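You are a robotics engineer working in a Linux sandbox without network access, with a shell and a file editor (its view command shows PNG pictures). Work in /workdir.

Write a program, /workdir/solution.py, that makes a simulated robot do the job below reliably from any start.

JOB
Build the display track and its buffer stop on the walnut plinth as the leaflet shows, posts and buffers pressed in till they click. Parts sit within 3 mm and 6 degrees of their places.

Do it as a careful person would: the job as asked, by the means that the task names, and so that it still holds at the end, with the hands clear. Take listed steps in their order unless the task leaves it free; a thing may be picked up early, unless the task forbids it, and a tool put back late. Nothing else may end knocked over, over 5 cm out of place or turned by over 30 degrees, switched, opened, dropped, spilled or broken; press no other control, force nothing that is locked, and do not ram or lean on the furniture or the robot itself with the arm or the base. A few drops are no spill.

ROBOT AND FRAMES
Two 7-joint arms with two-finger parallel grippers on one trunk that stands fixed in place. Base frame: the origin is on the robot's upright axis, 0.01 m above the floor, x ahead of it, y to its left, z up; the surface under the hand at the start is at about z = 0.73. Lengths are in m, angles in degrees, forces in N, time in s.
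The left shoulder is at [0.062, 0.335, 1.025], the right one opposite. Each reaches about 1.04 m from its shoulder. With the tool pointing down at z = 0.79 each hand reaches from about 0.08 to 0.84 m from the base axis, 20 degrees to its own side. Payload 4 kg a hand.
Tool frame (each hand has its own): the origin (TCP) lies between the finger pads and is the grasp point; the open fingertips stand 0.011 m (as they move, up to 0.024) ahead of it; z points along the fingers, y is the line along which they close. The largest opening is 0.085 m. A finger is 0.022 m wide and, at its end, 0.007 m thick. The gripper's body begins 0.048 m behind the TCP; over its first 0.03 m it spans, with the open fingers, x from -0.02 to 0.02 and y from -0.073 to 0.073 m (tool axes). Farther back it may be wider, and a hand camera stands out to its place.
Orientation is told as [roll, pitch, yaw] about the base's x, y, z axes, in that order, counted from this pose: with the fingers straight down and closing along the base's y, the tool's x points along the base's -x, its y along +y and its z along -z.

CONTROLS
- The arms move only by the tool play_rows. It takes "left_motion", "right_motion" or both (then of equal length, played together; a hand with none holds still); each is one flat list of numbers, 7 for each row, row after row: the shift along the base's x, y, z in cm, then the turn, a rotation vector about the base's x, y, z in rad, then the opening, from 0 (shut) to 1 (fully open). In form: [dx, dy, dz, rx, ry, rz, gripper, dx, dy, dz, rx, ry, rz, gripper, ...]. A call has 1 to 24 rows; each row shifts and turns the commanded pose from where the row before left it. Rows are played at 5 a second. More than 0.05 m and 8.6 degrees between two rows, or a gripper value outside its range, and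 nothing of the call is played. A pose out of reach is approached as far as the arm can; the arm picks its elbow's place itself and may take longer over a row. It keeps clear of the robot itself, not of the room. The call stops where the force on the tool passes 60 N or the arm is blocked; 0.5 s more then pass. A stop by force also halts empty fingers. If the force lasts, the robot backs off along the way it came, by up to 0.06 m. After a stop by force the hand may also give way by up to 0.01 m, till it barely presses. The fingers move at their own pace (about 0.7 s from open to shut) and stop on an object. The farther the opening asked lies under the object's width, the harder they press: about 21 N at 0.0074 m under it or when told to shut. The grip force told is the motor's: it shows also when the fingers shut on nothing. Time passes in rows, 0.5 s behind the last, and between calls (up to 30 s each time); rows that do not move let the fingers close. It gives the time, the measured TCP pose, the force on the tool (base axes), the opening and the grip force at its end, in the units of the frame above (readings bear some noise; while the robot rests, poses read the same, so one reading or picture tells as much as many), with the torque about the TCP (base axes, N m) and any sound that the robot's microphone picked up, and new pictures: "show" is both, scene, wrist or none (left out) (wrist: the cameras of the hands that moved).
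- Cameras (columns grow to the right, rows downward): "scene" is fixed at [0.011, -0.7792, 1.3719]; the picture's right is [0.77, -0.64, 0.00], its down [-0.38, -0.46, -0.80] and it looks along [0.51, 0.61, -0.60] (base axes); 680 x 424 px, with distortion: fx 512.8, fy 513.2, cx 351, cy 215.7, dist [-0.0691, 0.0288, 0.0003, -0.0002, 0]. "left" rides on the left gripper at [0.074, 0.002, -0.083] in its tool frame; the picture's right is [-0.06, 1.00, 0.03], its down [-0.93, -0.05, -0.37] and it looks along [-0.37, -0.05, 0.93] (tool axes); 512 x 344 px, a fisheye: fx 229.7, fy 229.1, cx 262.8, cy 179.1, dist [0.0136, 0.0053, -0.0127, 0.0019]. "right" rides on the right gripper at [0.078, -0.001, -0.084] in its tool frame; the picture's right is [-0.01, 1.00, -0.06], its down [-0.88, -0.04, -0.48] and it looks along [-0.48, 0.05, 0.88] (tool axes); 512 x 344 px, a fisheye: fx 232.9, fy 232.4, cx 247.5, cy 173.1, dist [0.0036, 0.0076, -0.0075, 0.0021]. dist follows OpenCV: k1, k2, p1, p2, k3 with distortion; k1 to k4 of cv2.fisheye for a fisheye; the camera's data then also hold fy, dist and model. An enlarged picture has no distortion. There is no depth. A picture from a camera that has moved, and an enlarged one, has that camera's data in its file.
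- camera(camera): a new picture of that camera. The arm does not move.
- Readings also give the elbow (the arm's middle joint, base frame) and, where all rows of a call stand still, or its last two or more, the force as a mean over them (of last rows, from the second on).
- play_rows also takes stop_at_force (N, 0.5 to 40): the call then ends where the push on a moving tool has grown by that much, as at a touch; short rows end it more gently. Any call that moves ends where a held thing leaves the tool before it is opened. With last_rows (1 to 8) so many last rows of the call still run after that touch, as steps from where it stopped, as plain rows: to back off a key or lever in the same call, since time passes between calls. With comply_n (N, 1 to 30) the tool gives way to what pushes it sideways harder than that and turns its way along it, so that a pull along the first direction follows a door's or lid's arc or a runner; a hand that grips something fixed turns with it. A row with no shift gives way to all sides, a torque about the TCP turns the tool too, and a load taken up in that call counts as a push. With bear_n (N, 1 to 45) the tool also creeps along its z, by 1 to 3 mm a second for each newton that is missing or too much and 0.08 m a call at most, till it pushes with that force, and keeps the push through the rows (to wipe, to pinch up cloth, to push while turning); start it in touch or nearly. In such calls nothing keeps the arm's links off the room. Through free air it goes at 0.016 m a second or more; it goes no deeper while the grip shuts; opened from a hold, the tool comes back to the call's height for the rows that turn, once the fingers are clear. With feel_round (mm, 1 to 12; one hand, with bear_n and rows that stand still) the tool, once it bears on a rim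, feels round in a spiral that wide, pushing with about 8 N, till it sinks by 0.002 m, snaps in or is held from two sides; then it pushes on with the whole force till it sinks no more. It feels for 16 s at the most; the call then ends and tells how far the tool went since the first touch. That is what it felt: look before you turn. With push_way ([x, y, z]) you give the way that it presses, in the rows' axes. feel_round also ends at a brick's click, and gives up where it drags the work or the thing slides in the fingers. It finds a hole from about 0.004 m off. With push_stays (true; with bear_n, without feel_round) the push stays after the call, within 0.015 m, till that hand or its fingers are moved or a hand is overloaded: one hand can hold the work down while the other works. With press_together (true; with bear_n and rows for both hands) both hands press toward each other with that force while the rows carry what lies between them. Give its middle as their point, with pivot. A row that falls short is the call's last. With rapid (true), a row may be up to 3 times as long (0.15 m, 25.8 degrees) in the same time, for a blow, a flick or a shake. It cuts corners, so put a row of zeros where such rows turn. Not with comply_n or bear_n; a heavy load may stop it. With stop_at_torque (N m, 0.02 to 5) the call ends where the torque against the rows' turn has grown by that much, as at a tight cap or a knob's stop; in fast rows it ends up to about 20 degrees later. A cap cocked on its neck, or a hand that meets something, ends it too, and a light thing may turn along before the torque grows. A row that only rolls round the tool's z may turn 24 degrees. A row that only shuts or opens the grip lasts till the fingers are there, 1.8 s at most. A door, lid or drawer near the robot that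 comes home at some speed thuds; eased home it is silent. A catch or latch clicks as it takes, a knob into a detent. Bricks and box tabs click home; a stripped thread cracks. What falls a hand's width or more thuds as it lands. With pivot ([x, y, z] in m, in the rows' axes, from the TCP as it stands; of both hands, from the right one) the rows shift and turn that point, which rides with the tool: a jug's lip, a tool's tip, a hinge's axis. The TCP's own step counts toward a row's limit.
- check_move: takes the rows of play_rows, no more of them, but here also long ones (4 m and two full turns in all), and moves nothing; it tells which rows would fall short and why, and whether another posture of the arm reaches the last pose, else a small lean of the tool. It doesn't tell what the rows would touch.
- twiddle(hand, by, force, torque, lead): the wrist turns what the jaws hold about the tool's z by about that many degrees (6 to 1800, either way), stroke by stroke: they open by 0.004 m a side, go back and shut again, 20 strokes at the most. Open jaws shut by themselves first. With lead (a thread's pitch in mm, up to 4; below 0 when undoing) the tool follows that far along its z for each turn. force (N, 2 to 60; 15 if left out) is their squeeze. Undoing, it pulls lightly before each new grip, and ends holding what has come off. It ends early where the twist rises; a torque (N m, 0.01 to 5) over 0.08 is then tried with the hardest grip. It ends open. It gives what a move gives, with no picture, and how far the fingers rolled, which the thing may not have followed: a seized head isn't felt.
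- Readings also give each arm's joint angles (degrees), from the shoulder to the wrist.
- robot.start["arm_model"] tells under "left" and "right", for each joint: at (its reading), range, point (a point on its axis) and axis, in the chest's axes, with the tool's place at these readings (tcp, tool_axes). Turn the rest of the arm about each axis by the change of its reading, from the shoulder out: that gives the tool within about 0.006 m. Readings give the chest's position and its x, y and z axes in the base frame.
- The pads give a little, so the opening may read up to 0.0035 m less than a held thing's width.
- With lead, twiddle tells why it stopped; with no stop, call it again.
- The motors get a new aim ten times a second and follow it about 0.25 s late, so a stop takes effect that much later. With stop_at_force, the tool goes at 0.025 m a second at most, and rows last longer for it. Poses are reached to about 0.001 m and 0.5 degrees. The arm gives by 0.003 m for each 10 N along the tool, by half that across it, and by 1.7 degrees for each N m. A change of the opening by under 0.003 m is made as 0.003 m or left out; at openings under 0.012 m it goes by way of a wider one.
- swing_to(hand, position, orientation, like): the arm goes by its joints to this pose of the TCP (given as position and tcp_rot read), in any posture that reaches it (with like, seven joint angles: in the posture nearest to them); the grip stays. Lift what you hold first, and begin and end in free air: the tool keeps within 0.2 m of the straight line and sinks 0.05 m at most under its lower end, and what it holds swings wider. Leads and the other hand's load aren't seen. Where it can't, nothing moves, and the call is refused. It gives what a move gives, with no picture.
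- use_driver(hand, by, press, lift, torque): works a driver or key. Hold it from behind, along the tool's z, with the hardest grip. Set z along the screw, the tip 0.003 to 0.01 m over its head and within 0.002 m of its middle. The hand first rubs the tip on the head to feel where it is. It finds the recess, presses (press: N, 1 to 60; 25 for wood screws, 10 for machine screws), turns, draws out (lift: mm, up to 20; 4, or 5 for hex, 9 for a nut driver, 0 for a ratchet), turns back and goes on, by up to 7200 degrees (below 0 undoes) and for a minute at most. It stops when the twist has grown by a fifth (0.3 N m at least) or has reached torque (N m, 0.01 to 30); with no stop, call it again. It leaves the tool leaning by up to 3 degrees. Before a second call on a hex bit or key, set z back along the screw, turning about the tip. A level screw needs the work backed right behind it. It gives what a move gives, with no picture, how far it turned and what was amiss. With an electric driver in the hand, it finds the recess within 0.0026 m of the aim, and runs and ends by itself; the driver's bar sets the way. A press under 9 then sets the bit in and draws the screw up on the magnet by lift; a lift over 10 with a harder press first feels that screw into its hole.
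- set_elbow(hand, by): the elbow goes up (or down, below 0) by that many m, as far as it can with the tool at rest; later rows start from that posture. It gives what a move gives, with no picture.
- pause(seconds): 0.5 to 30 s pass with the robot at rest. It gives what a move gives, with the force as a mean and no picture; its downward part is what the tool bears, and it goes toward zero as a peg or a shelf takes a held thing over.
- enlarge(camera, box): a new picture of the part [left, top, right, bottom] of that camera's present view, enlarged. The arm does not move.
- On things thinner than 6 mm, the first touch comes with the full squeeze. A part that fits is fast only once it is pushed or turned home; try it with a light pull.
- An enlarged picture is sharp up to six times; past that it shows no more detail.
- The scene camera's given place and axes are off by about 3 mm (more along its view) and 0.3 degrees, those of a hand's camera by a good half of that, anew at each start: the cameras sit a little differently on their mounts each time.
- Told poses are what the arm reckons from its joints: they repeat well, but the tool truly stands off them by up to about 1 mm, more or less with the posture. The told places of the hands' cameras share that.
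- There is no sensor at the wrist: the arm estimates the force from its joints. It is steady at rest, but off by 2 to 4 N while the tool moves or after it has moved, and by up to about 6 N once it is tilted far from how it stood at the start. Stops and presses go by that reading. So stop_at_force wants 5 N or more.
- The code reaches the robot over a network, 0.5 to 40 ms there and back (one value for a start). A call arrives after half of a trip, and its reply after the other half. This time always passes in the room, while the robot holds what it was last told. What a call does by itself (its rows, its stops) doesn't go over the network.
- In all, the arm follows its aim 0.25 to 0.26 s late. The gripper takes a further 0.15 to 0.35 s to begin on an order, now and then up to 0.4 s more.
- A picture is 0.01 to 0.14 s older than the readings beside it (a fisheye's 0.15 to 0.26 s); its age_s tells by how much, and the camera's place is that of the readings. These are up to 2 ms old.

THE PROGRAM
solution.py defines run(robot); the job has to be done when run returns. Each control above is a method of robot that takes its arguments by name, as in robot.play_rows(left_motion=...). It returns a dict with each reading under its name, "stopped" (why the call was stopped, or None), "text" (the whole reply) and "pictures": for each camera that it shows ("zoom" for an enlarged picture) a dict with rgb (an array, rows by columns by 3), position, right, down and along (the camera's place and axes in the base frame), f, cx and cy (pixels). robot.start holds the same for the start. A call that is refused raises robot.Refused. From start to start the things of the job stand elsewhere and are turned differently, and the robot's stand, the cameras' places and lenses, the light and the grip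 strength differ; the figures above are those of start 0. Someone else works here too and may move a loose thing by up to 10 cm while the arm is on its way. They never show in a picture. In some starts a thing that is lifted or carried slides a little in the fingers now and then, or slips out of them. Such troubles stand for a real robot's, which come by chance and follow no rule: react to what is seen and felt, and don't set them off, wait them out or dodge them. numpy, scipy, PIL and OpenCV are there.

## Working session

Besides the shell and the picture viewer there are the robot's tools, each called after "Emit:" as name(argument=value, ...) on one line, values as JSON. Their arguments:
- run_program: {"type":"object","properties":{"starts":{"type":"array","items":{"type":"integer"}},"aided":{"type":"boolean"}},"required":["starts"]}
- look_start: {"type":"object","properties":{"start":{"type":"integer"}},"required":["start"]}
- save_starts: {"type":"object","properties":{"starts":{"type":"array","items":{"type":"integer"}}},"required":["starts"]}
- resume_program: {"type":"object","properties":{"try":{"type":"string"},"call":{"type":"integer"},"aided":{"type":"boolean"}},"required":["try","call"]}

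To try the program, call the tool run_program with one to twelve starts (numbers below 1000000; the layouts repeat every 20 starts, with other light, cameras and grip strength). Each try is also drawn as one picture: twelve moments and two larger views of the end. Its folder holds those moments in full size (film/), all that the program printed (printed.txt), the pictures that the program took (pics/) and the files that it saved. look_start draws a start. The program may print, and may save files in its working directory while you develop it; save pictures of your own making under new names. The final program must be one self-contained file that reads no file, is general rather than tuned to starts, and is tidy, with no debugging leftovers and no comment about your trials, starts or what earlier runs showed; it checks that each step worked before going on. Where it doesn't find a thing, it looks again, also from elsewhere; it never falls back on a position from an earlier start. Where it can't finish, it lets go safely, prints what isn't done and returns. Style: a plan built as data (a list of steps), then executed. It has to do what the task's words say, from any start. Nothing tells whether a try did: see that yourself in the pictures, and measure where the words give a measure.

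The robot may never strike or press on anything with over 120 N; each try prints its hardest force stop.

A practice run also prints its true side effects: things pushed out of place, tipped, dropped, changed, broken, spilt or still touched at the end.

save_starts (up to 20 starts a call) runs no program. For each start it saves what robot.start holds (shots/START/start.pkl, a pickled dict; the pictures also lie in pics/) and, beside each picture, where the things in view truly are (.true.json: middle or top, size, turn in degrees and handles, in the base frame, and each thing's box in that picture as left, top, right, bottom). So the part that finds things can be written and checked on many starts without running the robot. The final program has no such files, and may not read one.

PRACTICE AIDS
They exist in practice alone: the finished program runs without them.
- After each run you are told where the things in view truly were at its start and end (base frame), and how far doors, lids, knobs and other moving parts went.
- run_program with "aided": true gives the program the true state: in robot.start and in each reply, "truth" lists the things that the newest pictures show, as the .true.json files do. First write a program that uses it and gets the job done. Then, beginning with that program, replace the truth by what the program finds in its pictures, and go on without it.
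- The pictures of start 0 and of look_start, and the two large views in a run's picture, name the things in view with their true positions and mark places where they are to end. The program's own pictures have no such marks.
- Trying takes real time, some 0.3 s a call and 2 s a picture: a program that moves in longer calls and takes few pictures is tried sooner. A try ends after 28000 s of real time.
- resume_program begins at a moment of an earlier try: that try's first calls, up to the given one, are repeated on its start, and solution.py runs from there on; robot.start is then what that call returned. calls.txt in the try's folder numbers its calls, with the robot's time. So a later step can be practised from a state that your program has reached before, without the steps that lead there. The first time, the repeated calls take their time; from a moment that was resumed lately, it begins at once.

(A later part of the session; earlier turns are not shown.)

```bash
cd /workdir; grep '^\[(' runs/009_start6/trace.txt;  sed -n '/== beam/,/== buffer 2/p' runs/009_start6/trace.txt | cut -c1-330; grep -h 'feel_round' runs/009_start[68]/trace.txt | cut -c1-600
```

```text
[(0, np.float64(0.65)), (180, np.float64(0.91))]
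[(0, np.float64(0.24)), (30, np.float64(0.18)), (60, np.float64(0.2)), (90, np.float64(0.18)), (120, np.float64(0.21)), (150, np.float64(0.22)), (180, np.float64(0.2)), (210, np.float64(0.17)), (240, np.float64(0.21)), (270, np.float64(0.2)), (300, np.float64(0.69)), (330, np.float64(0.69))]
[(0, np.float64(0.15)), (30, np.float64(0.69)), (60, np.float64(0.69)), (90, np.float64(0.2)), (120, np.float64(0.22)), (150, np.float64(0.21)), (180, np.float64(0.23)), (210, np.float64(0.2)), (240, np.float64(0.21)), (270, np.float64(0.18)), (300, np.float64(0.15)), (330, np.float64(0.17))]
== beam
  #111 t165 r n17 d[-165.71 -433.2   120.03]  -> [ 316.9 -500.2  977.8] F[1.1 1.  0.4] w18.4 g0.1 J7 119.3 | 
  #112 t167 l n6 d[0. 0. 0.]  -> [319.7 500.6 985.4] F[ 0.4 -0.9 -1. ] w34.7 g0.1 J7 107.0 | 
  #114 t173 l n24 d[  58.66 -692.45 -169.05]  -> [ 378.6 -192.5  815.6] F[-0.2 -0.9  0.9] w34.7 g0.0 J7 28.2 | 
  #115 t174 l n2 d[0. 0. 0.]  -> [ 378.7 -192.2  815.9] F[-0.1 -0.8  0.9] w34.7 g0.2 J7 28.2 | 
  fit26 beam 0.94 moved [ 0.01 -0.06  0.25] [-0.01  0.06 -0.02]
  #117 t175 l n3 d[  0.14  -0.29 -20.28]  -> [ 378.4 -192.4  795.6] F[-0.8  0.7 -0.4] w34.7 g0.0 J7 27.7 | 
  #118 t177 l n3 d[  0.56  -0.08 -24.98] {'stop_at_force': 8} -> [ 379.6 -192.5  770.8] F[-0.8  0.1 -1. ] w34.7 g0.1 J7 27.2 | 
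  #119 t179 l n5 d[0. 0. 0.]  -> [ 379.6 -192.5  770.8] F[-0.8  0.  -0.9] w20.3 g24.3 J7 27.2 | 
  #120 t181 l n8 d[ 0.  0. 45.]  -> [ 379.8 -192.8  815.6] F[-0.5 -1.8 -2.5] w20.3 g24.3 J7 28.8 | 
  fit27 beam 0.93 moved [ 0.91 -0.18  0.33] [0.06 0.03 0.41]
  #123 t186 l n24 d[ 35.05 129.89  63.07]  -> [414.9 -62.3 878.7] F[-1.2 -2.4 -3. ] w20.3 g25.1 J7 -68.8 | 
  #124 t190 l n16 d[23.36 86.6  15.38]  -> [439.5  24.6 894. ] F[-2.1 -1.4 -2.2] w20.3 g24.4 J7 -127.2 | 
  #125 t192 r n4 d[0. 0. 0.]  -> [ 316.9 -500.2  977.8] F[ 0.7  0.4 -0.3] w29.2 g0.1 J7 118.8 | 
  #127 t196 r n16 d[126.06 452.36 -53.89]  -> [443.  -47.7 924.9] F[-0.8 -2.5 -0.9] w29.2 g0.1 J7 155.8 | 
  #128 t196 r n2 d[0. 0. 0.]  -> [443.  -47.9 924.7] F[-0.8 -2.4 -0.9] w29.2 g0.0 J7 155.8 | 
  fit28 beam 0.88 moved [-0.18  0.75 -0.49] [ 0.92 -0.13  0.24]
  #130 t198 r n3 d[ 9.31 14.72 -9.59]  -> [452.5 -33.2 915.2] F[-0.5 -2.4 -0.8] w29.2 g0.0 J7 156.1 | 
  #131 t200 r n3 d[  5.93  16.9  -17.48] {'stop_at_force': 8} -> [458.  -15.7 897.2] F[ 0.2 -2.4 -0.5] w29.2 g0.0 J7 155.6 | 
  #132 t201 r n5 d[0. 0. 0.]  -> [458.8 -16.3 897.2] F[ 0.3 -2.8  0.2] w13.1 g24.8 J7 155.6 | 
  #133 t203 l n4 d[0. 0. 0.]  -> [439.5  24.8 893.9] F[ 0.3 -0.8 -1.4] w32.8 g0.0 J7 -127.1 | 
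  #134 t205 l n7 d[14.58 39.99 42.29]  -> [453.6  64.5 936.5] F[-3.6 -1.8 -1.5] w32.8 g0.0 J7 -129.4 | 
  #136 t210 l n24 d[-99.26 327.26  35.84]  -> [354.9 390.5 973. ] F[-1.1 -1.2 -2.6] w32.8 g0.0 J7 46.8 | 
  #137 t213 l n10 d[-33.09 109.09  11.95]  -> [322.8 499.5 984.8] F[ 0.1  0.1 -0.4] w32.8 g0.2 J7 117.3 | 
  fit29 beam 0.92 moved [-0.23  0.15  0.32] [ 0.04  0.03 -0.31]
  #140 t216 r n15 d[ 91.62 -37.88  -8.2 ]  -> [550.5 -53.8 889.3] F[-0.1  1.2  0.1] w13.1 g24.9 J7 146.1 | 
  #141 t217 r n2 d[0. 0. 0.]  -> [550.5 -53.7 889.3] F[0.  1.1 0.2] w13.1 g24.7 J7 146.1 | 
  fit30 beam 0.92 moved [ 0.01 -0.26 -0.03] [ 0.03 -0.11  0.01]
  fit31 work 0.85 moved [-0.17  0.06 -0.47] [-0.02  0.05 -0.07]
  #143 t219 r n5 d[  2.22   0.13 -30.29]  -> [552.4 -54.1 859. ] F[-0.7  0.6  1.2] w13.1 g24.7 J7 145.8 | 
  #144 t220 r n3 d[ 0.33  0.54 -3.99]  -> [552.6 -53.2 854.7] F[-0.5 -0.3  0.6] w13.1 g25.4 J7 145.5 | 
  fit32 beam 0.89 moved [-0.07  0.13 -0.08] [-0.   -0.1   0.01]
  fit33 work 0.83 moved [-0.22 -0.15  0.16] [ 0.01 -0.   -0.05]
  #146 t221 r n3 d[-0.08 -0.67 -1.51]  -> [552.3 -54.1 853.6] F[-0.6  0.7  0.3] w13.1 g25.0 J7 146.2 | 
lined [-0.22 -0.23  0.41  1.3   1.93  7.67]
  #147 t222 r n3 d[ 0.23  0.24 -1.91]  -> [553.4 -53.8 851.4] F[-1.   1.2  0.3] w13.1 g24.8 J7 145.9 | 
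lined [ 0.87  0.06 -0.29  1.3   1.93 -1.06]
  #148 t223 r n3 d[-0.87 -0.06 -0.71]  -> [552.2 -53.8 851. ] F[0.5 0.5 0.2] w13.1 g25.0 J7 145.8 | 
lined [-0.33  0.06  0.31  1.3   1.93 -1.06]
  #149 t226 r n13 d[  0.4    0.03 -21.57] {'stop_at_force': 7} -> [552.6 -53.4 836.5] F[0.3 0.1 0.6] w13.1 g25.0 J7 145.5 | stopped in row 11 (right hand): FORCE's line, as far along as the tool got
short [ 0.01  0.38  4.07 -1.53 -5.29 -1.89]
  #150 t235 r n2 d[0. 0. 0.] {'bear_n': 8, 'feel_round': 2, 'push_way': [0.0031449516533016064, 0.004182440529785745, -0.9999863081414228]} -> [551.2 -53.8 835.4] F[1.3 0.  0. ] w13.1 g25.2 J7 144.7 | the right tool went since the first touch: [-0.0016, -0.0002, -0.0012] heard: snap stopped in row 2 (right hand): it sank and bea
short [ -1.39  -0.02   2.97  -2.75 -12.36 -10.17]
  #151 t237 r n4 d[0. 0. 0.]  -> [551.2 -53.8 835.4] F[ 1.4 -0.3 -0.4] w20.0 g0.1 J7 144.7 | 
  #152 t239 r n6 d[11.31  0.89 43.55]  -> [562.5 -53.4 879.3] F[-0.7 -0.1 -2. ] w20.0 g0.1 J7 145.9 | 
  fit34 beam 0.79 moved [-0.52  0.03  1.69] [ 0.11  0.27 -0.33]
seen [-0.51  0.07  1.69] [ 0.12  0.26 -0.33]
== buffer 1
  #154 t241 r n4 d[0. 0. 0.]  -> [562.4 -53.4 879. ] F[-0.6 -0.1 -1.8] w33.1 g0.1 J7 145.9 | 
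  #156 t245 r n14 d[ -90.8  -172.13  -62.63]  -> [ 471.6 -224.8  815.8] F[ 0.  -0.8  0.4] w33.1 g0.0 J7 108.8 | 
  #157 t246 r n2 d[0. 0. 0.]  -> [ 471.6 -224.8  816. ] F[ 0.  -0.6  0.4] w33.1 g0.1 J7 108.8 | 
  fit35 buffer 0.67 moved [-0.2  -0.12 -0.12] [-0.08 -0.05  0.11]
  #159 t247 r n3 d[ -2.16   2.89 -19.46]  -> [ 468.8 -222.4  796.7] F[0.9 0.  0.6] w33.1 g0.1 J7 107.7 | 
  #160 t249 r n3 d[ -1.86   4.45 -24.72] {'stop_at_force': 8} -> [ 467.2 -217.3  772.1] F[ 0.6 -0.1  0.5] w33.1 g0.1 J7 106.8 | 
  #161 t250 r n5 d[0. 0. 0.]  -> [ 467.3 -217.4  772.2] F[0.1 1.  0.3] w18.4 g25.2 J7 107.3 | 
  #162 t253 r n8 d[ 0.  0. 45.]  -> [ 467.3 -217.3  816.9] F[ 0.9  0.  -0.7] w18.4 g24.8 J7 108.8 | 
  fit36 buffer 0.74 moved [ 0.77 -0.11  0.18] [-0.34  0.21 -1.89]
  #165 t256 r n16 d[ 90.78 210.42  53.1 ]  -> [558.7  -7.3 870.1] F[ 0.8  0.3 -0.5] w18.4 g25.1 J7 58.2 | 
  #166 t257 r n2 d[0. 0. 0.]  -> [558.6  -7.2 870.1] F[ 0.7  0.3 -0.4] w18.4 g25.1 J7 58.2 | 
  fit37 buffer 0.75 moved [-0.04 -0.01 -0.08] [ 0.05  0.   -0.11]
  fit38 work 0.66 moved [-0.32 -0.71  1.1 ] [-0.06 -0.21  0.23]
  #168 t259 r n5 d[ -0.45  -0.56 -33.51]  -> [557.6  -7.  836.5] F[ 0.2 -0.2  0.2] w18.4 g25.0 J7 57.9 | 
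  #169 t260 r n3 d[ 0.85 -4.75  0.08]  -> [558.9 -12.2 836.4] F[-0.5  0.6 -0.4] w18.4 g25.0 J7 58.3 | 
  fit39 buffer 0.75 moved [-0.03  0.11 -0.2 ] [-0.13 -0.01 -0.01]
  fit40 work 0.73 moved [-0.11 -0.45  0.69] [-0.06 -0.2  -0.02]
  #171 t261 r n3 d[-0.66 -2.09  1.3 ]  -> [558.1 -13.9 837.3] F[ 1.   1.1 -0.8] w18.4 g24.2 J7 58.0 | 
lined [-0.14  0.39 -0.4  -0.52  1.77 -6.22]
  #172 t262 r n3 d[ 0.25 -1.88  0.4 ]  -> [558.5 -15.9 838.3] F[1.6 1.4 0. ] w18.4 g24.5 J7 58.6 | 
lined [ 0.15 -0.12  0.6  -0.53  1.77  2.5 ]
  #173 t263 r n3 d[-0.07 -0.88 -0.61]  -> [558.9 -16.8 837.8] F[0.6 1.3 0.1] w18.4 g25.0 J7 58.6 | 
lined [ 0.47 -0.02  0.11 -0.53  1.77  2.5 ]
  #174 t266 r n9 d[  0.5  -12.82  -0.12] {'stop_at_force': 7} -> [559.6 -29.2 838.1] F[0.9 2.9 0.6] w18.4 g24.6 J7 59.7 | 
short [ 0.43 -2.57  0.42 -1.3  -7.09 -4.55]
  #175 t267 r n4 d[0. 0. 0.]  -> [558.8 -30.3 838.2] F[ 0.7 -0.3  0.3] w25.9 g0.1 J7 59.7 | 
  #176 t269 r n6 d[-0.76 -0.41 44.99]  -> [558.  -30.1 882.6] F[ 1.1  0.  -0.9] w25.9 g0.1 J7 60.0 | 
  fit41 buffer 0.75 moved [-0.12 -2.39  0.33] [-0.3  -0.02 -0.05]
seen [ 0.34 -0.29 -2.38] [-0.04 -0.3   0.  ]
  #178 t271 r n5 d[0. 0. 0.]  -> [558.1 -30.1 882.7] F[ 1.1 -0.1 -0.7] w52.0 g0.1 J7 60.0 | 
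  #180 t275 r n14 d[  2.57 -12.8   -3.46]  -> [560.3 -43.5 879.1] F[ 0.   1.  -1.3] w52.0 g0.2 J7 137.5 | 
  #181 t277 r n5 d[  0.86   0.12 -44.8 ] {'stop_at_force': 8} -> [561.2 -43.3 833.7] F[ 1.5 -0.3  0.9] w52.0 g0.0 J7 136.1 | 
  #182 t278 r n2 d[0. 0. 0.]  -> [561.3 -43.3 834. ] F[ 1.3 -0.2  0.6] w52.0 g0.0 J7 136.1 | 
  #184 t280 r n4 d[0. 0. 0.]  -> [561.9 -44.2 834.3] F[ 1.3 -1.9 -0.7] w35.6 g3.0 J7 135.7 | 
  #185 t286 r n4 d[0. 0. 0.]  -> [561.5 -43.8 834.5] F[ 0.9 -0.6 -0.5] w33.1 g11.3 J7 135.6 | 
  #186 t292 r n5 d[0. 0. 0.]  -> [561.7 -43.4 834.6] F[ 1.5 -2.4  0.6] w29.5 g24.6 J7 135.4 | heard: snap
  #188 t294 r n4 d[0. 0. 0.]  -> [561.7 -43.4 834.6] F[ 0.8  0.1 -1.1] w52.4 g0.1 J7 135.4 | 
  #189 t295 r n4 d[-0.55 -0.09 45.  ]  -> [560.9 -43.3 878.9] F[ 0.9  0.3 -1.7] w52.4 g0.0 J7 136.7 | 
  fit42 buffer 0.63 moved [-0.35  2.72 -0.56] [0.19 0.01 1.16]
== buffer 2
  #80 t107 r n2 d[0. 0. 0.] {'bear_n': 30, 'feel_round': 2, 'push_way': [0.0011446580559318234, 0.006318223377330636, -0.999979384693149]} -> [583.4 -60.2 818.4] F[0.5 4.  5.7] w11.2 g24.7 J7 -104.9 | the right tool went since the first touch: [-0.0001, -0.0002, -0.0031]
  #106 t155 r n2 d[0. 0. 0.] {'bear_n': 30, 'feel_round': 2, 'push_way': [0.003917453803683002, 0.004246263872587683, -0.9999833112601527]} -> [486.2 -65.9 818.6] F[ 3.2 -1.3  9.9] w11.2 g24.9 J7 39.5 | the right tool went since the first touch: [-0.0011, 0.0002, -0.0035]
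  #150 t235 r n2 d[0. 0. 0.] {'bear_n': 8, 'feel_round': 2, 'push_way': [0.0031449516533016064, 0.004182440529785745, -0.9999863081414228]} -> [551.2 -53.8 835.4] F[1.3 0.  0. ] w13.1 g25.2 J7 144.7 | the right tool went since the first touch: [-0.0016, -0.0002, -0.0012] heard: snap stopped in row 2 (right hand): it sank and bears again, or is held from two sides; the commanded pose is now the measured one
  #83 t118 r n2 d[0. 0. 0.] {'bear_n': 30, 'feel_round': 2, 'push_way': [0.0005613471252235374, 0.005276838181117928, -0.999985919834982]} -> [606.8  -8.9 814.5] F[-0.7  0.9  0. ] w11.6 g33.0 J7 -104.6 | the right tool went since the first touch: [0.0, -0.0001, -0.0069] heard: snap stopped in row 2 (right hand): it sank and bears again, or is held from two sides; the commanded pose is now the measured one
  #108 t160 r n2 d[0. 0. 0.] {'bear_n': 30, 'feel_round': 2, 'push_way': [0.0016474828407415686, 0.0031553684342914817, -0.9999936647050984]} -> [506.3 -17.3 784.1] F[-2.4 -1.5  0.8] w46.4 g33.3 J7 -29.2 | the right tool went since the first touch: [-0.0008, 0.0013, -0.0046] heard: snap stopped in row 2 (right hand): it sank and bears again, or is held from two sides; the commanded pose is now the measured one
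  #152 t244 r n2 d[0. 0. 0.] {'bear_n': 8, 'feel_round': 2, 'push_way': [-0.006914556157454673, 0.003223318387630289, -0.9999708991424286]} -> [558.4  -5.6 833.2] F[1.  1.3 8. ] w13.6 g33.3 J7 145.2 | the right tool went since the first touch: [-0.003, -0.0007, -0.0042]
```

View /workdir/runs/009_start6/film.png

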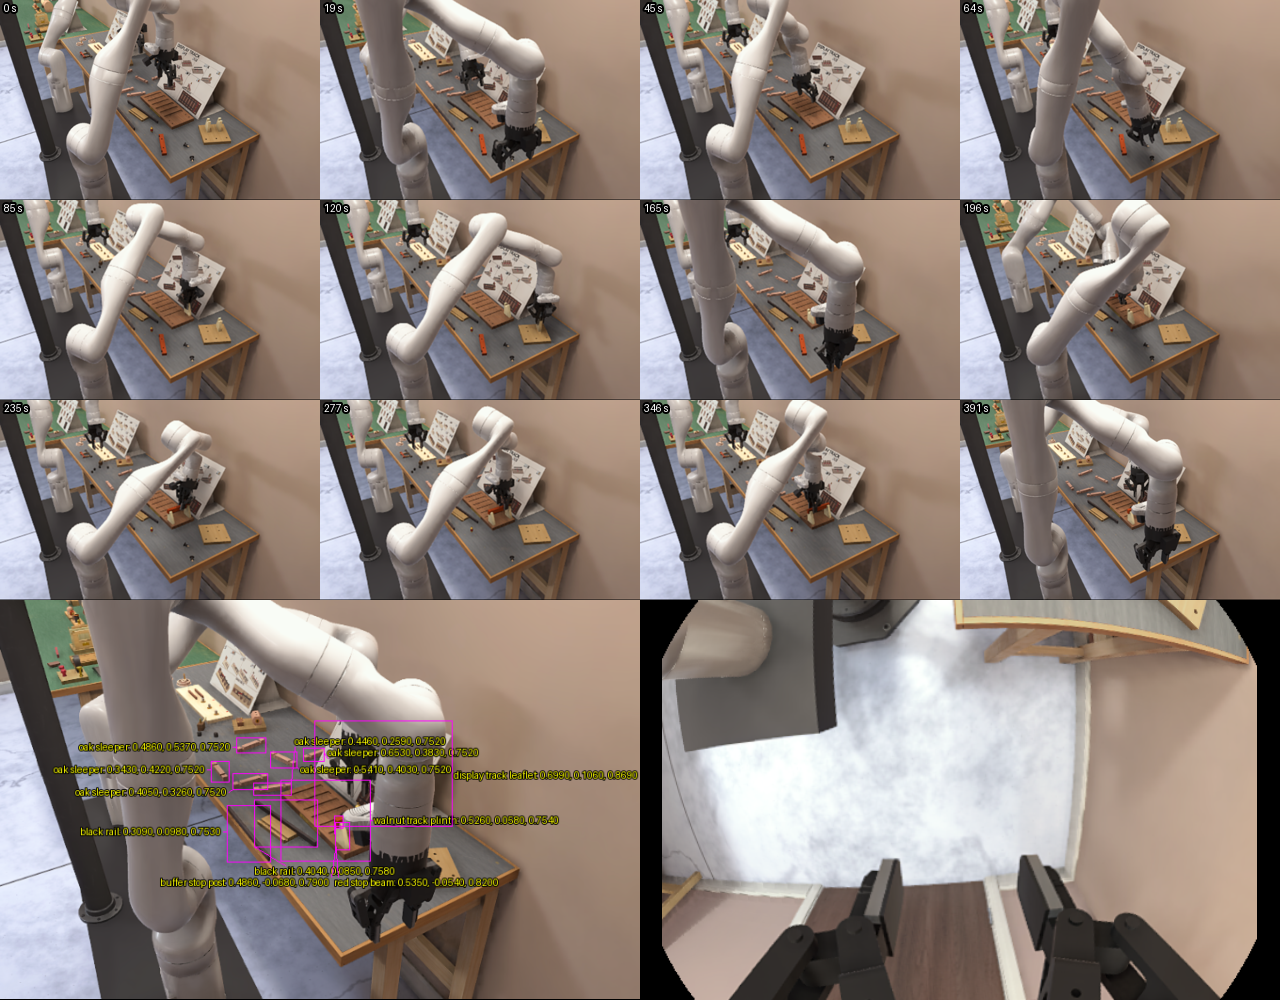

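```bash
cd /workdir && f(){ sed -E "s/, 'push_way': \[[^]]*\]//; s/'s line, as far.*//" | grep -v 'lined\| n3 d.*  -> ' | cut -c1-260; }; sed -n '/== post 1/,/== beam/p' runs/009_start6/trace.txt | f; echo; sed -n '/== beam/,$p' runs/009_start8/trace.txt | f | grep -v ' n2[0-9] \| n1[0-9] .*  -> \|n2 d.0. 0. 0.]  '
```

```text
== post 1
  #58 t64 r n5 d[0. 0. 0.]  -> [ 417.7 -308.9  872.9] F[1.3 1.3 0.5] w25.2 g0.1 J7 49.0 | 
  #60 t66 r n9 d[192.97 118.49 -12.69]  -> [ 610.6 -190.4  859.6] F[-0.3 -0.2 -0.3] w25.2 g0.0 J7 38.5 | 
  #61 t67 r n2 d[0. 0. 0.]  -> [ 610.7 -190.2  859.8] F[-0.3 -0.2 -0.3] w25.2 g0.1 J7 38.5 | 
  fit12 post 0.71 moved [ 0.14  0.65 -0.17] [0.1  0.   0.51]
  #64 t70 r n3 d[  0.43   0.23 -25.61] {'stop_at_force': 8} -> [ 609.3 -190.6  813. ] F[ 0.5 -0.3  1.7] w25.2 g0.1 J7 38.1 | 
  #65 t72 r n5 d[0. 0. 0.]  -> [ 610.2 -189.8  812.9] F[0.5 0.8 0.1] w11.2 g24.9 J7 38.0 | 
  #66 t74 r n8 d[ 0.  0. 45.]  -> [ 609.6 -190.3  858.2] F[ 0.2  0.3 -0.9] w11.2 g24.7 J7 39.2 | 
  fit13 post 0.67 moved [ 0.55 -0.95 -0.17] [ 0.08  0.04 -0.14]
  #69 t80 r n24 d[-24.51 130.35  40.  ]  -> [584.9 -59.5 897.8] F[ 0.9 -0.4 -0.5] w11.2 g24.8 J7 -106.7 | 
  #70 t81 r n4 d[  0.    -0.   -27.26]  -> [585.  -60.3 870.7] F[-0.6  0.8 -0.6] w11.2 g24.7 J7 -106.1 | 
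  #71 t82 r n2 d[0. 0. 0.]  -> [585.  -60.3 870.7] F[-0.5  0.8 -0.3] w11.2 g24.8 J7 -106.1 | 
  fit14 post 0.76 moved [0.68 0.53 0.44] [ 0.48 -0.21  0.22]
  fit15 work 0.87 moved [-0.23  0.5   0.05] [ 0.05 -0.01  0.03]
  #73 t84 r n6 d[ -1.74   0.55 -36.9 ]  -> [582.9 -59.9 833.6] F[0.  0.9 1.3] w11.2 g24.5 J7 -106.4 | 
  fit16 post 0.75 moved [-0.04  0.05 -0.05] [-0.14 -0.1   0.04]
  fit17 work 0.81 moved [-0.14  0.31 -0.25] [0.22 0.03 0.04]
  #79 t90 r n9 d[  1.12   0.59 -13.18] {'stop_at_force': 7} -> [583.3 -60.2 822.1] F[ 0.9  0.5 -2.6] w11.2 g25.2 J7 -106.1 | stopped in row 5 (right hand): FORCE
short [-0.11 -0.47  7.38 -0.12  4.34 -2.73]
  #80 t107 r n2 d[0. 0. 0.] {'bear_n': 30, 'feel_round': 2} -> [583.4 -60.2 818.4] F[0.5 4.  5.7] w11.2 g24.7 J7 -104.9 | the right tool went since the first touch: [-0.0001, -0.0002, -0.0031]
short [-0.01 -0.47  3.68  7.75 -7.31  7.67]
  #81 t109 r n4 d[0. 0. 0.]  -> [583.4 -60.2 818.5] F[ 0.6  0.4 -0.5] w18.4 g0.1 J7 -105.0 | 
  #82 t110 r n6 d[-0.12 -0.48 45.  ]  -> [582.3 -65.1 857.2] F[ 1.4 -0.1 -0.8] w18.4 g0.1 J7 -105.3 | 
  fit18 post 0.63 moved [ 0.78 -2.71 -0.39] [-0.69 -0.45 -0.04]
seen [ 2.76  0.58 -0.37] [ 0.4  -0.72 -0.03]
== post 2
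  #84 t112 r n4 d[0. 0. 0.]  -> [582.3 -64.9 857.4] F[ 0.1 -0.3 -0.5] w25.2 g0.0 J7 -105.8 | 
  #86 t114 r n7 d[  73.99 -150.03   -4.84]  -> [ 656.3 -215.3  852.3] F[ 1.1  1.1 -0.3] w25.2 g0.1 J7 -114.4 | 
  #87 t115 r n2 d[0. 0. 0.]  -> [ 656.2 -215.2  852. ] F[ 1.   1.1 -0.1] w25.2 g0.1 J7 -114.4 | 
  fit19 post 0.76 moved [-0.18 -0.72  0.04] [-0.15 -0.03  0.53]
  #90 t118 r n3 d[  0.38  -0.9  -24.89] {'stop_at_force': 8} -> [ 657.3 -211.5  813.6] F[0.9 0.2 1.2] w25.2 g0.0 J7 -113.0 | 
  #91 t120 r n5 d[0. 0. 0.]  -> [ 657.3 -211.5  813.6] F[0.8 0.5 1.2] w11.2 g25.2 J7 -113.0 | 
  #92 t122 r n8 d[ 0.  0. 45.]  -> [ 657.5 -211.6  859.5] F[-0.3  0.1 -0.5] w11.2 g24.7 J7 -113.7 | 
  fit20 post 0.69 moved [0.47 0.3  0.52] [ 1.28 -0.54  0.06]
  #95 t128 r n24 d[-147.19  121.51    2.49]  -> [511.  -89.4 861. ] F[ 1.9 -0.8 -0.5] w11.2 g24.5 J7 20.7 | 
  #96 t130 r n6 d[-24.53  20.25   0.42]  -> [487.1 -69.1 862. ] F[ 1.3 -0.4 -0.2] w11.2 g24.6 J7 42.0 | 
  #97 t130 r n2 d[0. 0. 0.]  -> [487.1 -69.1 862.1] F[ 1.4 -0.3 -0.3] w11.2 g25.2 J7 42.0 | 
  fit21 post 0.82 moved [ 0.06  0.47 -0.46] [0.28 0.03 0.  ]
  fit22 work 0.89 moved [ 0.56 -0.52  0.67] [-0.12 -0.16  0.16]
  #99 t132 r n5 d[  0.31   2.53 -27.62]  -> [487.  -66.3 833.9] F[0.4 0.7 0.2] w11.2 g24.5 J7 40.8 | 
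  fit23 post 0.84 moved [ 0.29 -0.01  0.24] [ 0.11  0.02 -0.04]
  fit24 work 0.00 moved [0. 0. 0.] [0. 0. 0.]
  #105 t138 r n9 d[ -0.12   0.04 -12.74] {'stop_at_force': 7} -> [487.1 -66.2 822.1] F[0.6 0.4 0.4] w11.2 g24.5 J7 40.2 | stopped in row 6 (right hand): FORCE
short [-0.07  0.17  6.24 -0.06  2.91 -3.42]
  #106 t155 r n2 d[0. 0. 0.] {'bear_n': 30, 'feel_round': 2} -> [486.2 -65.9 818.6] F[ 3.2 -1.3  9.9] w11.2 g24.9 J7 39.5 | the right tool went since the first touch: [-0.0011, 0.0002, -0.0035]
short [-0.97  0.47  2.74 -0.89 -9.4  -5.41]
  #107 t157 r n4 d[0. 0. 0.]  -> [486.2 -66.  818.6] F[1.  0.1 0.7] w18.4 g0.1 J7 39.5 | 
  #108 t159 r n6 d[-0.49 -0.9  44.99]  -> [482.1 -66.4 858. ] F[ 0.4  0.  -1.3] w18.4 g0.1 J7 41.9 | 
  fit25 post 0.82 moved [-0.81  0.18  2.33] [ 0.34 -1.75 -0.16]
seen [-0.24 -0.78  2.33] [ 1.77  0.21 -0.15]
== beam

== beam
  #114 t172 l n5 d[0. 0. 0.]  -> [319.6 500.6 982.3] F[-1.  -0.1  1.2] w35.2 g0.0 J7 103.2 | 
  fit26 beam 0.88 moved [ 0.22  0.26 -0.2 ] [-0.02 -0.09  0.01]
  #120 t179 l n3 d[  0.14   0.49 -24.68] {'stop_at_force': 8} -> [479.2 359.1 768. ] F[-0.7  0.9  0.3] w35.2 g0.1 J7 -9.7 | 
  #121 t181 l n5 d[0. 0. 0.]  -> [479.6 359.4 768. ] F[-0.4  0.   0.8] w21.2 g32.6 J7 -10.3 | 
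  #122 t183 l n8 d[ 0.  0. 45.]  -> [480.1 359.5 813.2] F[-1.5 -0.1  0.4] w21.2 g32.4 J7 -6.8 | 
  fit27 beam 0.89 moved [-0.34  0.18 -1.  ] [-0.02  0.17  0.28]
  #126 t189 l n1 d[0. 0. 0.]  -> [424.9  30.6 891.6] F[-0.6 -0.9 -2.1] w21.2 g33.1 J7 -126.3 | 
  #127 t191 r n4 d[0. 0. 0.]  -> [ 320.3 -499.1  980.8] F[-1.1  0.4  0. ] w29.1 g0.0 J7 121.4 | 
  fit28 beam 0.89 moved [0.71 0.4  0.86] [-0.1   0.08 -0.19]
  #133 t199 r n3 d[  6.16  17.45 -17.23] {'stop_at_force': 8} -> [445.7 -10.3 896.7] F[-2.6  1.1 -0.8] w29.1 g0.0 J7 151.7 | 
  #134 t201 r n5 d[0. 0. 0.]  -> [445.6 -10.6 896.5] F[-2.9  0.  -0.5] w13.6 g32.6 J7 151.8 | 
  #135 t203 l n4 d[0. 0. 0.]  -> [425.   30.8 891.8] F[-0.6 -0.9 -1.9] w32.4 g0.0 J7 -126.2 | 
  #136 t205 l n7 d[14.92 39.88 42.27]  -> [439.9  70.7 934.1] F[ 1.  -2.9 -1.8] w32.8 g0.0 J7 -128.5 | 
  fit29 beam 0.84 moved [0.1  0.86 0.51] [-0.05  0.11  0.05]
  fit30 beam 0.88 moved [ 0.08 -0.3  -0.1 ] [ 0.03 -0.02 -0.04]
  fit31 work 0.82 moved [-0.33 -0.48  0.39] [-0.04  0.35  0.25]
  #145 t219 r n5 d[  0.05  -0.88 -32.72]  -> [561.5  -5.1 860.7] F[ 0.4  0.4 -0.8] w13.2 g32.1 J7 145.5 | 
  fit32 beam 0.87 moved [-0.07  0.29  0.  ] [-0.01 -0.27  0.05]
  fit33 work 0.78 moved [-0.24  0.07 -0.11] [0.05 0.14 0.05]
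  #151 t227 r n13 d[ -0.19  -0.08 -21.76] {'stop_at_force': 7} -> [561.4  -4.8 837.4] F[-0.7  1.7  0.4] w13.2 g32.8 J7 145.4 | stopped in row 11 (right hand): FORCE
short [ 0.17  0.19  4.06 -3.01 -9.7   1.65]
  #152 t244 r n2 d[0. 0. 0.] {'bear_n': 8, 'feel_round': 2} -> [558.4  -5.6 833.2] F[1.  1.3 8. ] w13.6 g33.3 J7 145.2 | the right tool went since the first touch: [-0.003, -0.0007, -0.0042]
short [-2.83 -0.61 -0.14 -0.51  1.01  0.73]
  #153 t246 r n4 d[0. 0. 0.]  -> [558.5  -5.6 833.3] F[-1.5  0.5 -0.1] w20.4 g0.0 J7 145.2 | 
  #154 t248 r n6 d[12.09  0.68 43.34]  -> [568.3  -5.5 870.9] F[-0.3  0.8 -0.3] w20.4 g0.1 J7 145.8 | 
  fit34 beam 0.89 moved [-2.36 -0.61  0.64] [ 0.11 -0.49 -0.14]
seen [-2.4  -0.42  0.63] [ 0.07 -0.5  -0.13]
== buffer 1
  #156 t250 r n4 d[0. 0. 0.]  -> [568.3  -5.6 870.7] F[-0.1  0.7  0. ] w33.2 g0.1 J7 145.8 | 
  #159 t257 r n5 d[  8.9  -29.65  -6.92]  -> [ 649.4 -273.1  808.8] F[-2.   0.3 -0.7] w33.2 g0.1 J7 -6.3 | 
  fit35 buffer 0.74 moved [-0.22 -0.19 -0.2 ] [-0.03 -0.14 -0.18]
  #163 t261 r n3 d[  4.78  -1.22 -24.37] {'stop_at_force': 8} -> [ 658.6 -273.5  769.9] F[-1.9  0.6  0. ] w33.2 g0.0 J7 -5.4 | 
  #164 t263 r n5 d[0. 0. 0.]  -> [ 658.6 -273.5  770. ] F[-1.6  0.7  0. ] w18.8 g32.7 J7 -5.4 | 
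  #165 t265 r n8 d[ 0.  0. 45.]  -> [ 658.7 -273.6  815.1] F[-0.6 -0.2  0.9] w18.8 g32.7 J7 -6.5 | 
  fit36 buffer 0.72 moved [-0.09 -0.15 -0.62] [-0.04 -0.1   0.1 ]
  fit37 buffer 0.75 moved [-0.3  -0.26  0.39] [-0.2  -0.01 -0.17]
  fit38 work 0.88 moved [-0.3  -0.07  0.56] [ 0.08 -0.55 -0.01]
  #171 t273 r n5 d[  1.48   1.77 -29.13]  -> [580.4  43.1 835.8] F[-1.   0.5  0.5] w18.8 g32.7 J7 56.7 | 
  fit39 buffer 0.76 moved [-0.12  0.11  0.14] [-0.18 -0.01 -0.02]
  fit40 work 0.73 moved [-0.85 -0.27 -0.51] [ 0.08  0.05 -0.15]
  #177 t280 r n9 d[  1.4  -13.08  -0.17] {'stop_at_force': 7} -> [581.   22.6 836.6] F[-0.6  4.1  1.5] w18.8 g33.1 J7 58.2 | 
short [ 0.13 -1.21  1.35  4.77 -7.97  0.66]
  #178 t282 r n4 d[0. 0. 0.]  -> [581.3  20.6 835.4] F[-0.7  1.1  0.9] w26.4 g0.1 J7 58.2 | 
  #179 t284 r n6 d[-0.31 -0.44 45.  ]  -> [581.1  19.7 880.6] F[-1.4  0.8  0.3] w26.4 g0.1 J7 58.3 | 
  fit41 buffer 0.71 moved [ 0.66 -2.02  1.21] [-0.56 -0.05  0.48]
seen [ 1.22  0.5  -2.06] [ 0.48 -0.56 -0.  ]
  #181 t286 r n5 d[0. 0. 0.]  -> [581.1  19.6 880.6] F[-1.3  0.7 -0.2] w52.4 g0.1 J7 58.3 | 
  #184 t292 r n5 d[  2.38   1.49 -39.91] {'stop_at_force': 8} -> [582.    6.3 831.5] F[-1.1 -0.4  0.1] w52.4 g0.1 J7 139.2 | 
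  #187 t294 r n4 d[0. 0. 0.]  -> [582.8   4.6 831.7] F[-0.6 -3.1  0.2] w35.2 g2.2 J7 139.0 | 
  #188 t296 r n4 d[0. 0. 0.]  -> [583.2   4.8 832. ] F[-0.3 -3.2  0.1] w30.4 g6.1 J7 138.9 | heard: snap
  #189 t302 r n5 d[0. 0. 0.]  -> [583.    5.1 832.2] F[-0.4 -3.5  0.6] w30.4 g33.1 J7 138.7 | 
  #191 t304 r n4 d[0. 0. 0.]  -> [582.1   6.9 832.2] F[-1.  -0.4  0.4] w52.0 g0.0 J7 139.4 | 
  #192 t306 r n4 d[-0.11 -0.14 45.  ]  -> [582.3   7.  877.1] F[-1.1 -0.4  0.3] w52.0 g0.1 J7 140.2 | 
  fit42 buffer 0.60 moved [0.42 0.21 0.4 ] [-0.46 -0.04  0.52]
== buffer 2
  #196 t312 l n4 d[0. 0. 0.]  -> [317.8 499.2 981.9] F[-0.9 -0.5  0.9] w32.8 g0.1 J7 117.5 | 
  fit43 buffer 0.84 moved [-0.6  -0.86  0.24] [-0.03  0.05  0.02]
  #202 t321 l n3 d[ -3.92  -2.59 -24.43] {'stop_at_force': 8} -> [ 381.8 -140.7  770.2] F[-0.3 -2.2  0.6] w32.8 g0.0 J7 -71.5 | 
  #203 t323 l n5 d[0. 0. 0.]  -> [ 382.8 -141.4  770.2] F[-0.1 -2.   1. ] w18.8 g32.8 J7 -71.5 | 
  #204 t326 l n8 d[ 0.  0. 45.]  -> [ 382.4 -141.1  815.8] F[ 0.6 -1.4  1.1] w18.8 g33.0 J7 -72.8 | 
  fit44 buffer 0.80 moved [ 0.07 -0.36 -0.47] [0.27 0.02 1.27]
  fit45 buffer 0.73 moved [ 0.2   0.15 -0.4 ] [ 0.31  0.03 -0.18]
  fit46 work 0.66 moved [-0.38 -1.66 -1.92] [-1.21 -0.48  0.42]
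  #210 t334 l n5 d[  2.36   0.41 -35.39]  -> [521.8  36.4 835.8] F[ 0.  -0.9  0.3] w18.8 g32.9 J7 40.3 | 
  fit47 buffer 0.79 moved [-0.    0.02  0.21] [ 0.04  0.   -0.01]
  fit48 work 0.74 moved [ 0.08 -0.08  0.12] [-0.06  0.05  0.02]
  #216 t340 l n9 d[  1.87 -13.11  -0.62] {'stop_at_force': 7} -> [524.9  16.1 835.4] F[-0.9  2.2  0.7] w18.8 g33.4 J7 38.7 | 
short [ 1.28 -2.18 -0.43  1.35  0.01  1.  ]
  #217 t342 l n4 d[0. 0. 0.]  -> [524.3  15.2 835.6] F[-1.  -1.2  0. ] w26.4 g0.0 J7 39.0 | 
  #218 t344 l n6 d[-0.24  1.02 44.99]  -> [523.8  16.8 880.1] F[-1.4  0.7  0.1] w26.4 g0.1 J7 40.2 | 
  fit49 buffer 0.68 moved [ 1.34 -2.14 -0.43] [-0.79 -0.08 -0.2 ]
seen [-0.47  1.15 -2.24] [-0.19 -0.79 -0.  ]
  #220 t345 r n4 d[0. 0. 0.]  -> [ 316.8 -500.6  975.7] F[-1.   0.6  0.1] w52.0 g0.2 J7 123.8 | 
SETBACK the right hand has no free way
== lantern
  #221 t348 l n4 d[0. 0. 0.]  -> [523.8  16.8 880.1] F[-1.4  0.6  0.1] w26.4 g0.0 J7 40.2 | 
  fit50 lantern 0.81 moved [ 0.03 -0.74  0.57] [-0.12  0.17  0.  ]
  #226 t354 l n3 d[  0.11  -0.38 -25.45] {'stop_at_force': 8} -> [ 557.4 -105.4  777.1] F[-1.4 -1.4  0.4] w26.4 g0.2 J7 84.1 | 
  #227 t356 l n5 d[0. 0. 0.]  -> [ 557.5 -105.3  777.3] F[-1.3 -1.4  0.7] w13.2 g33.0 J7 84.1 | 
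  #228 t358 l n8 d[ 0.  0. 45.]  -> [ 557.2 -106.1  822.4] F[-0.2 -1.1 -0.6] w13.2 g32.6 J7 85.0 | 
  fit51 lantern 0.86 moved [ 0.17 -0.27  0.78] [-0.01 -0.49  0.  ]
SETBACK the left hand was stopped on its way
```

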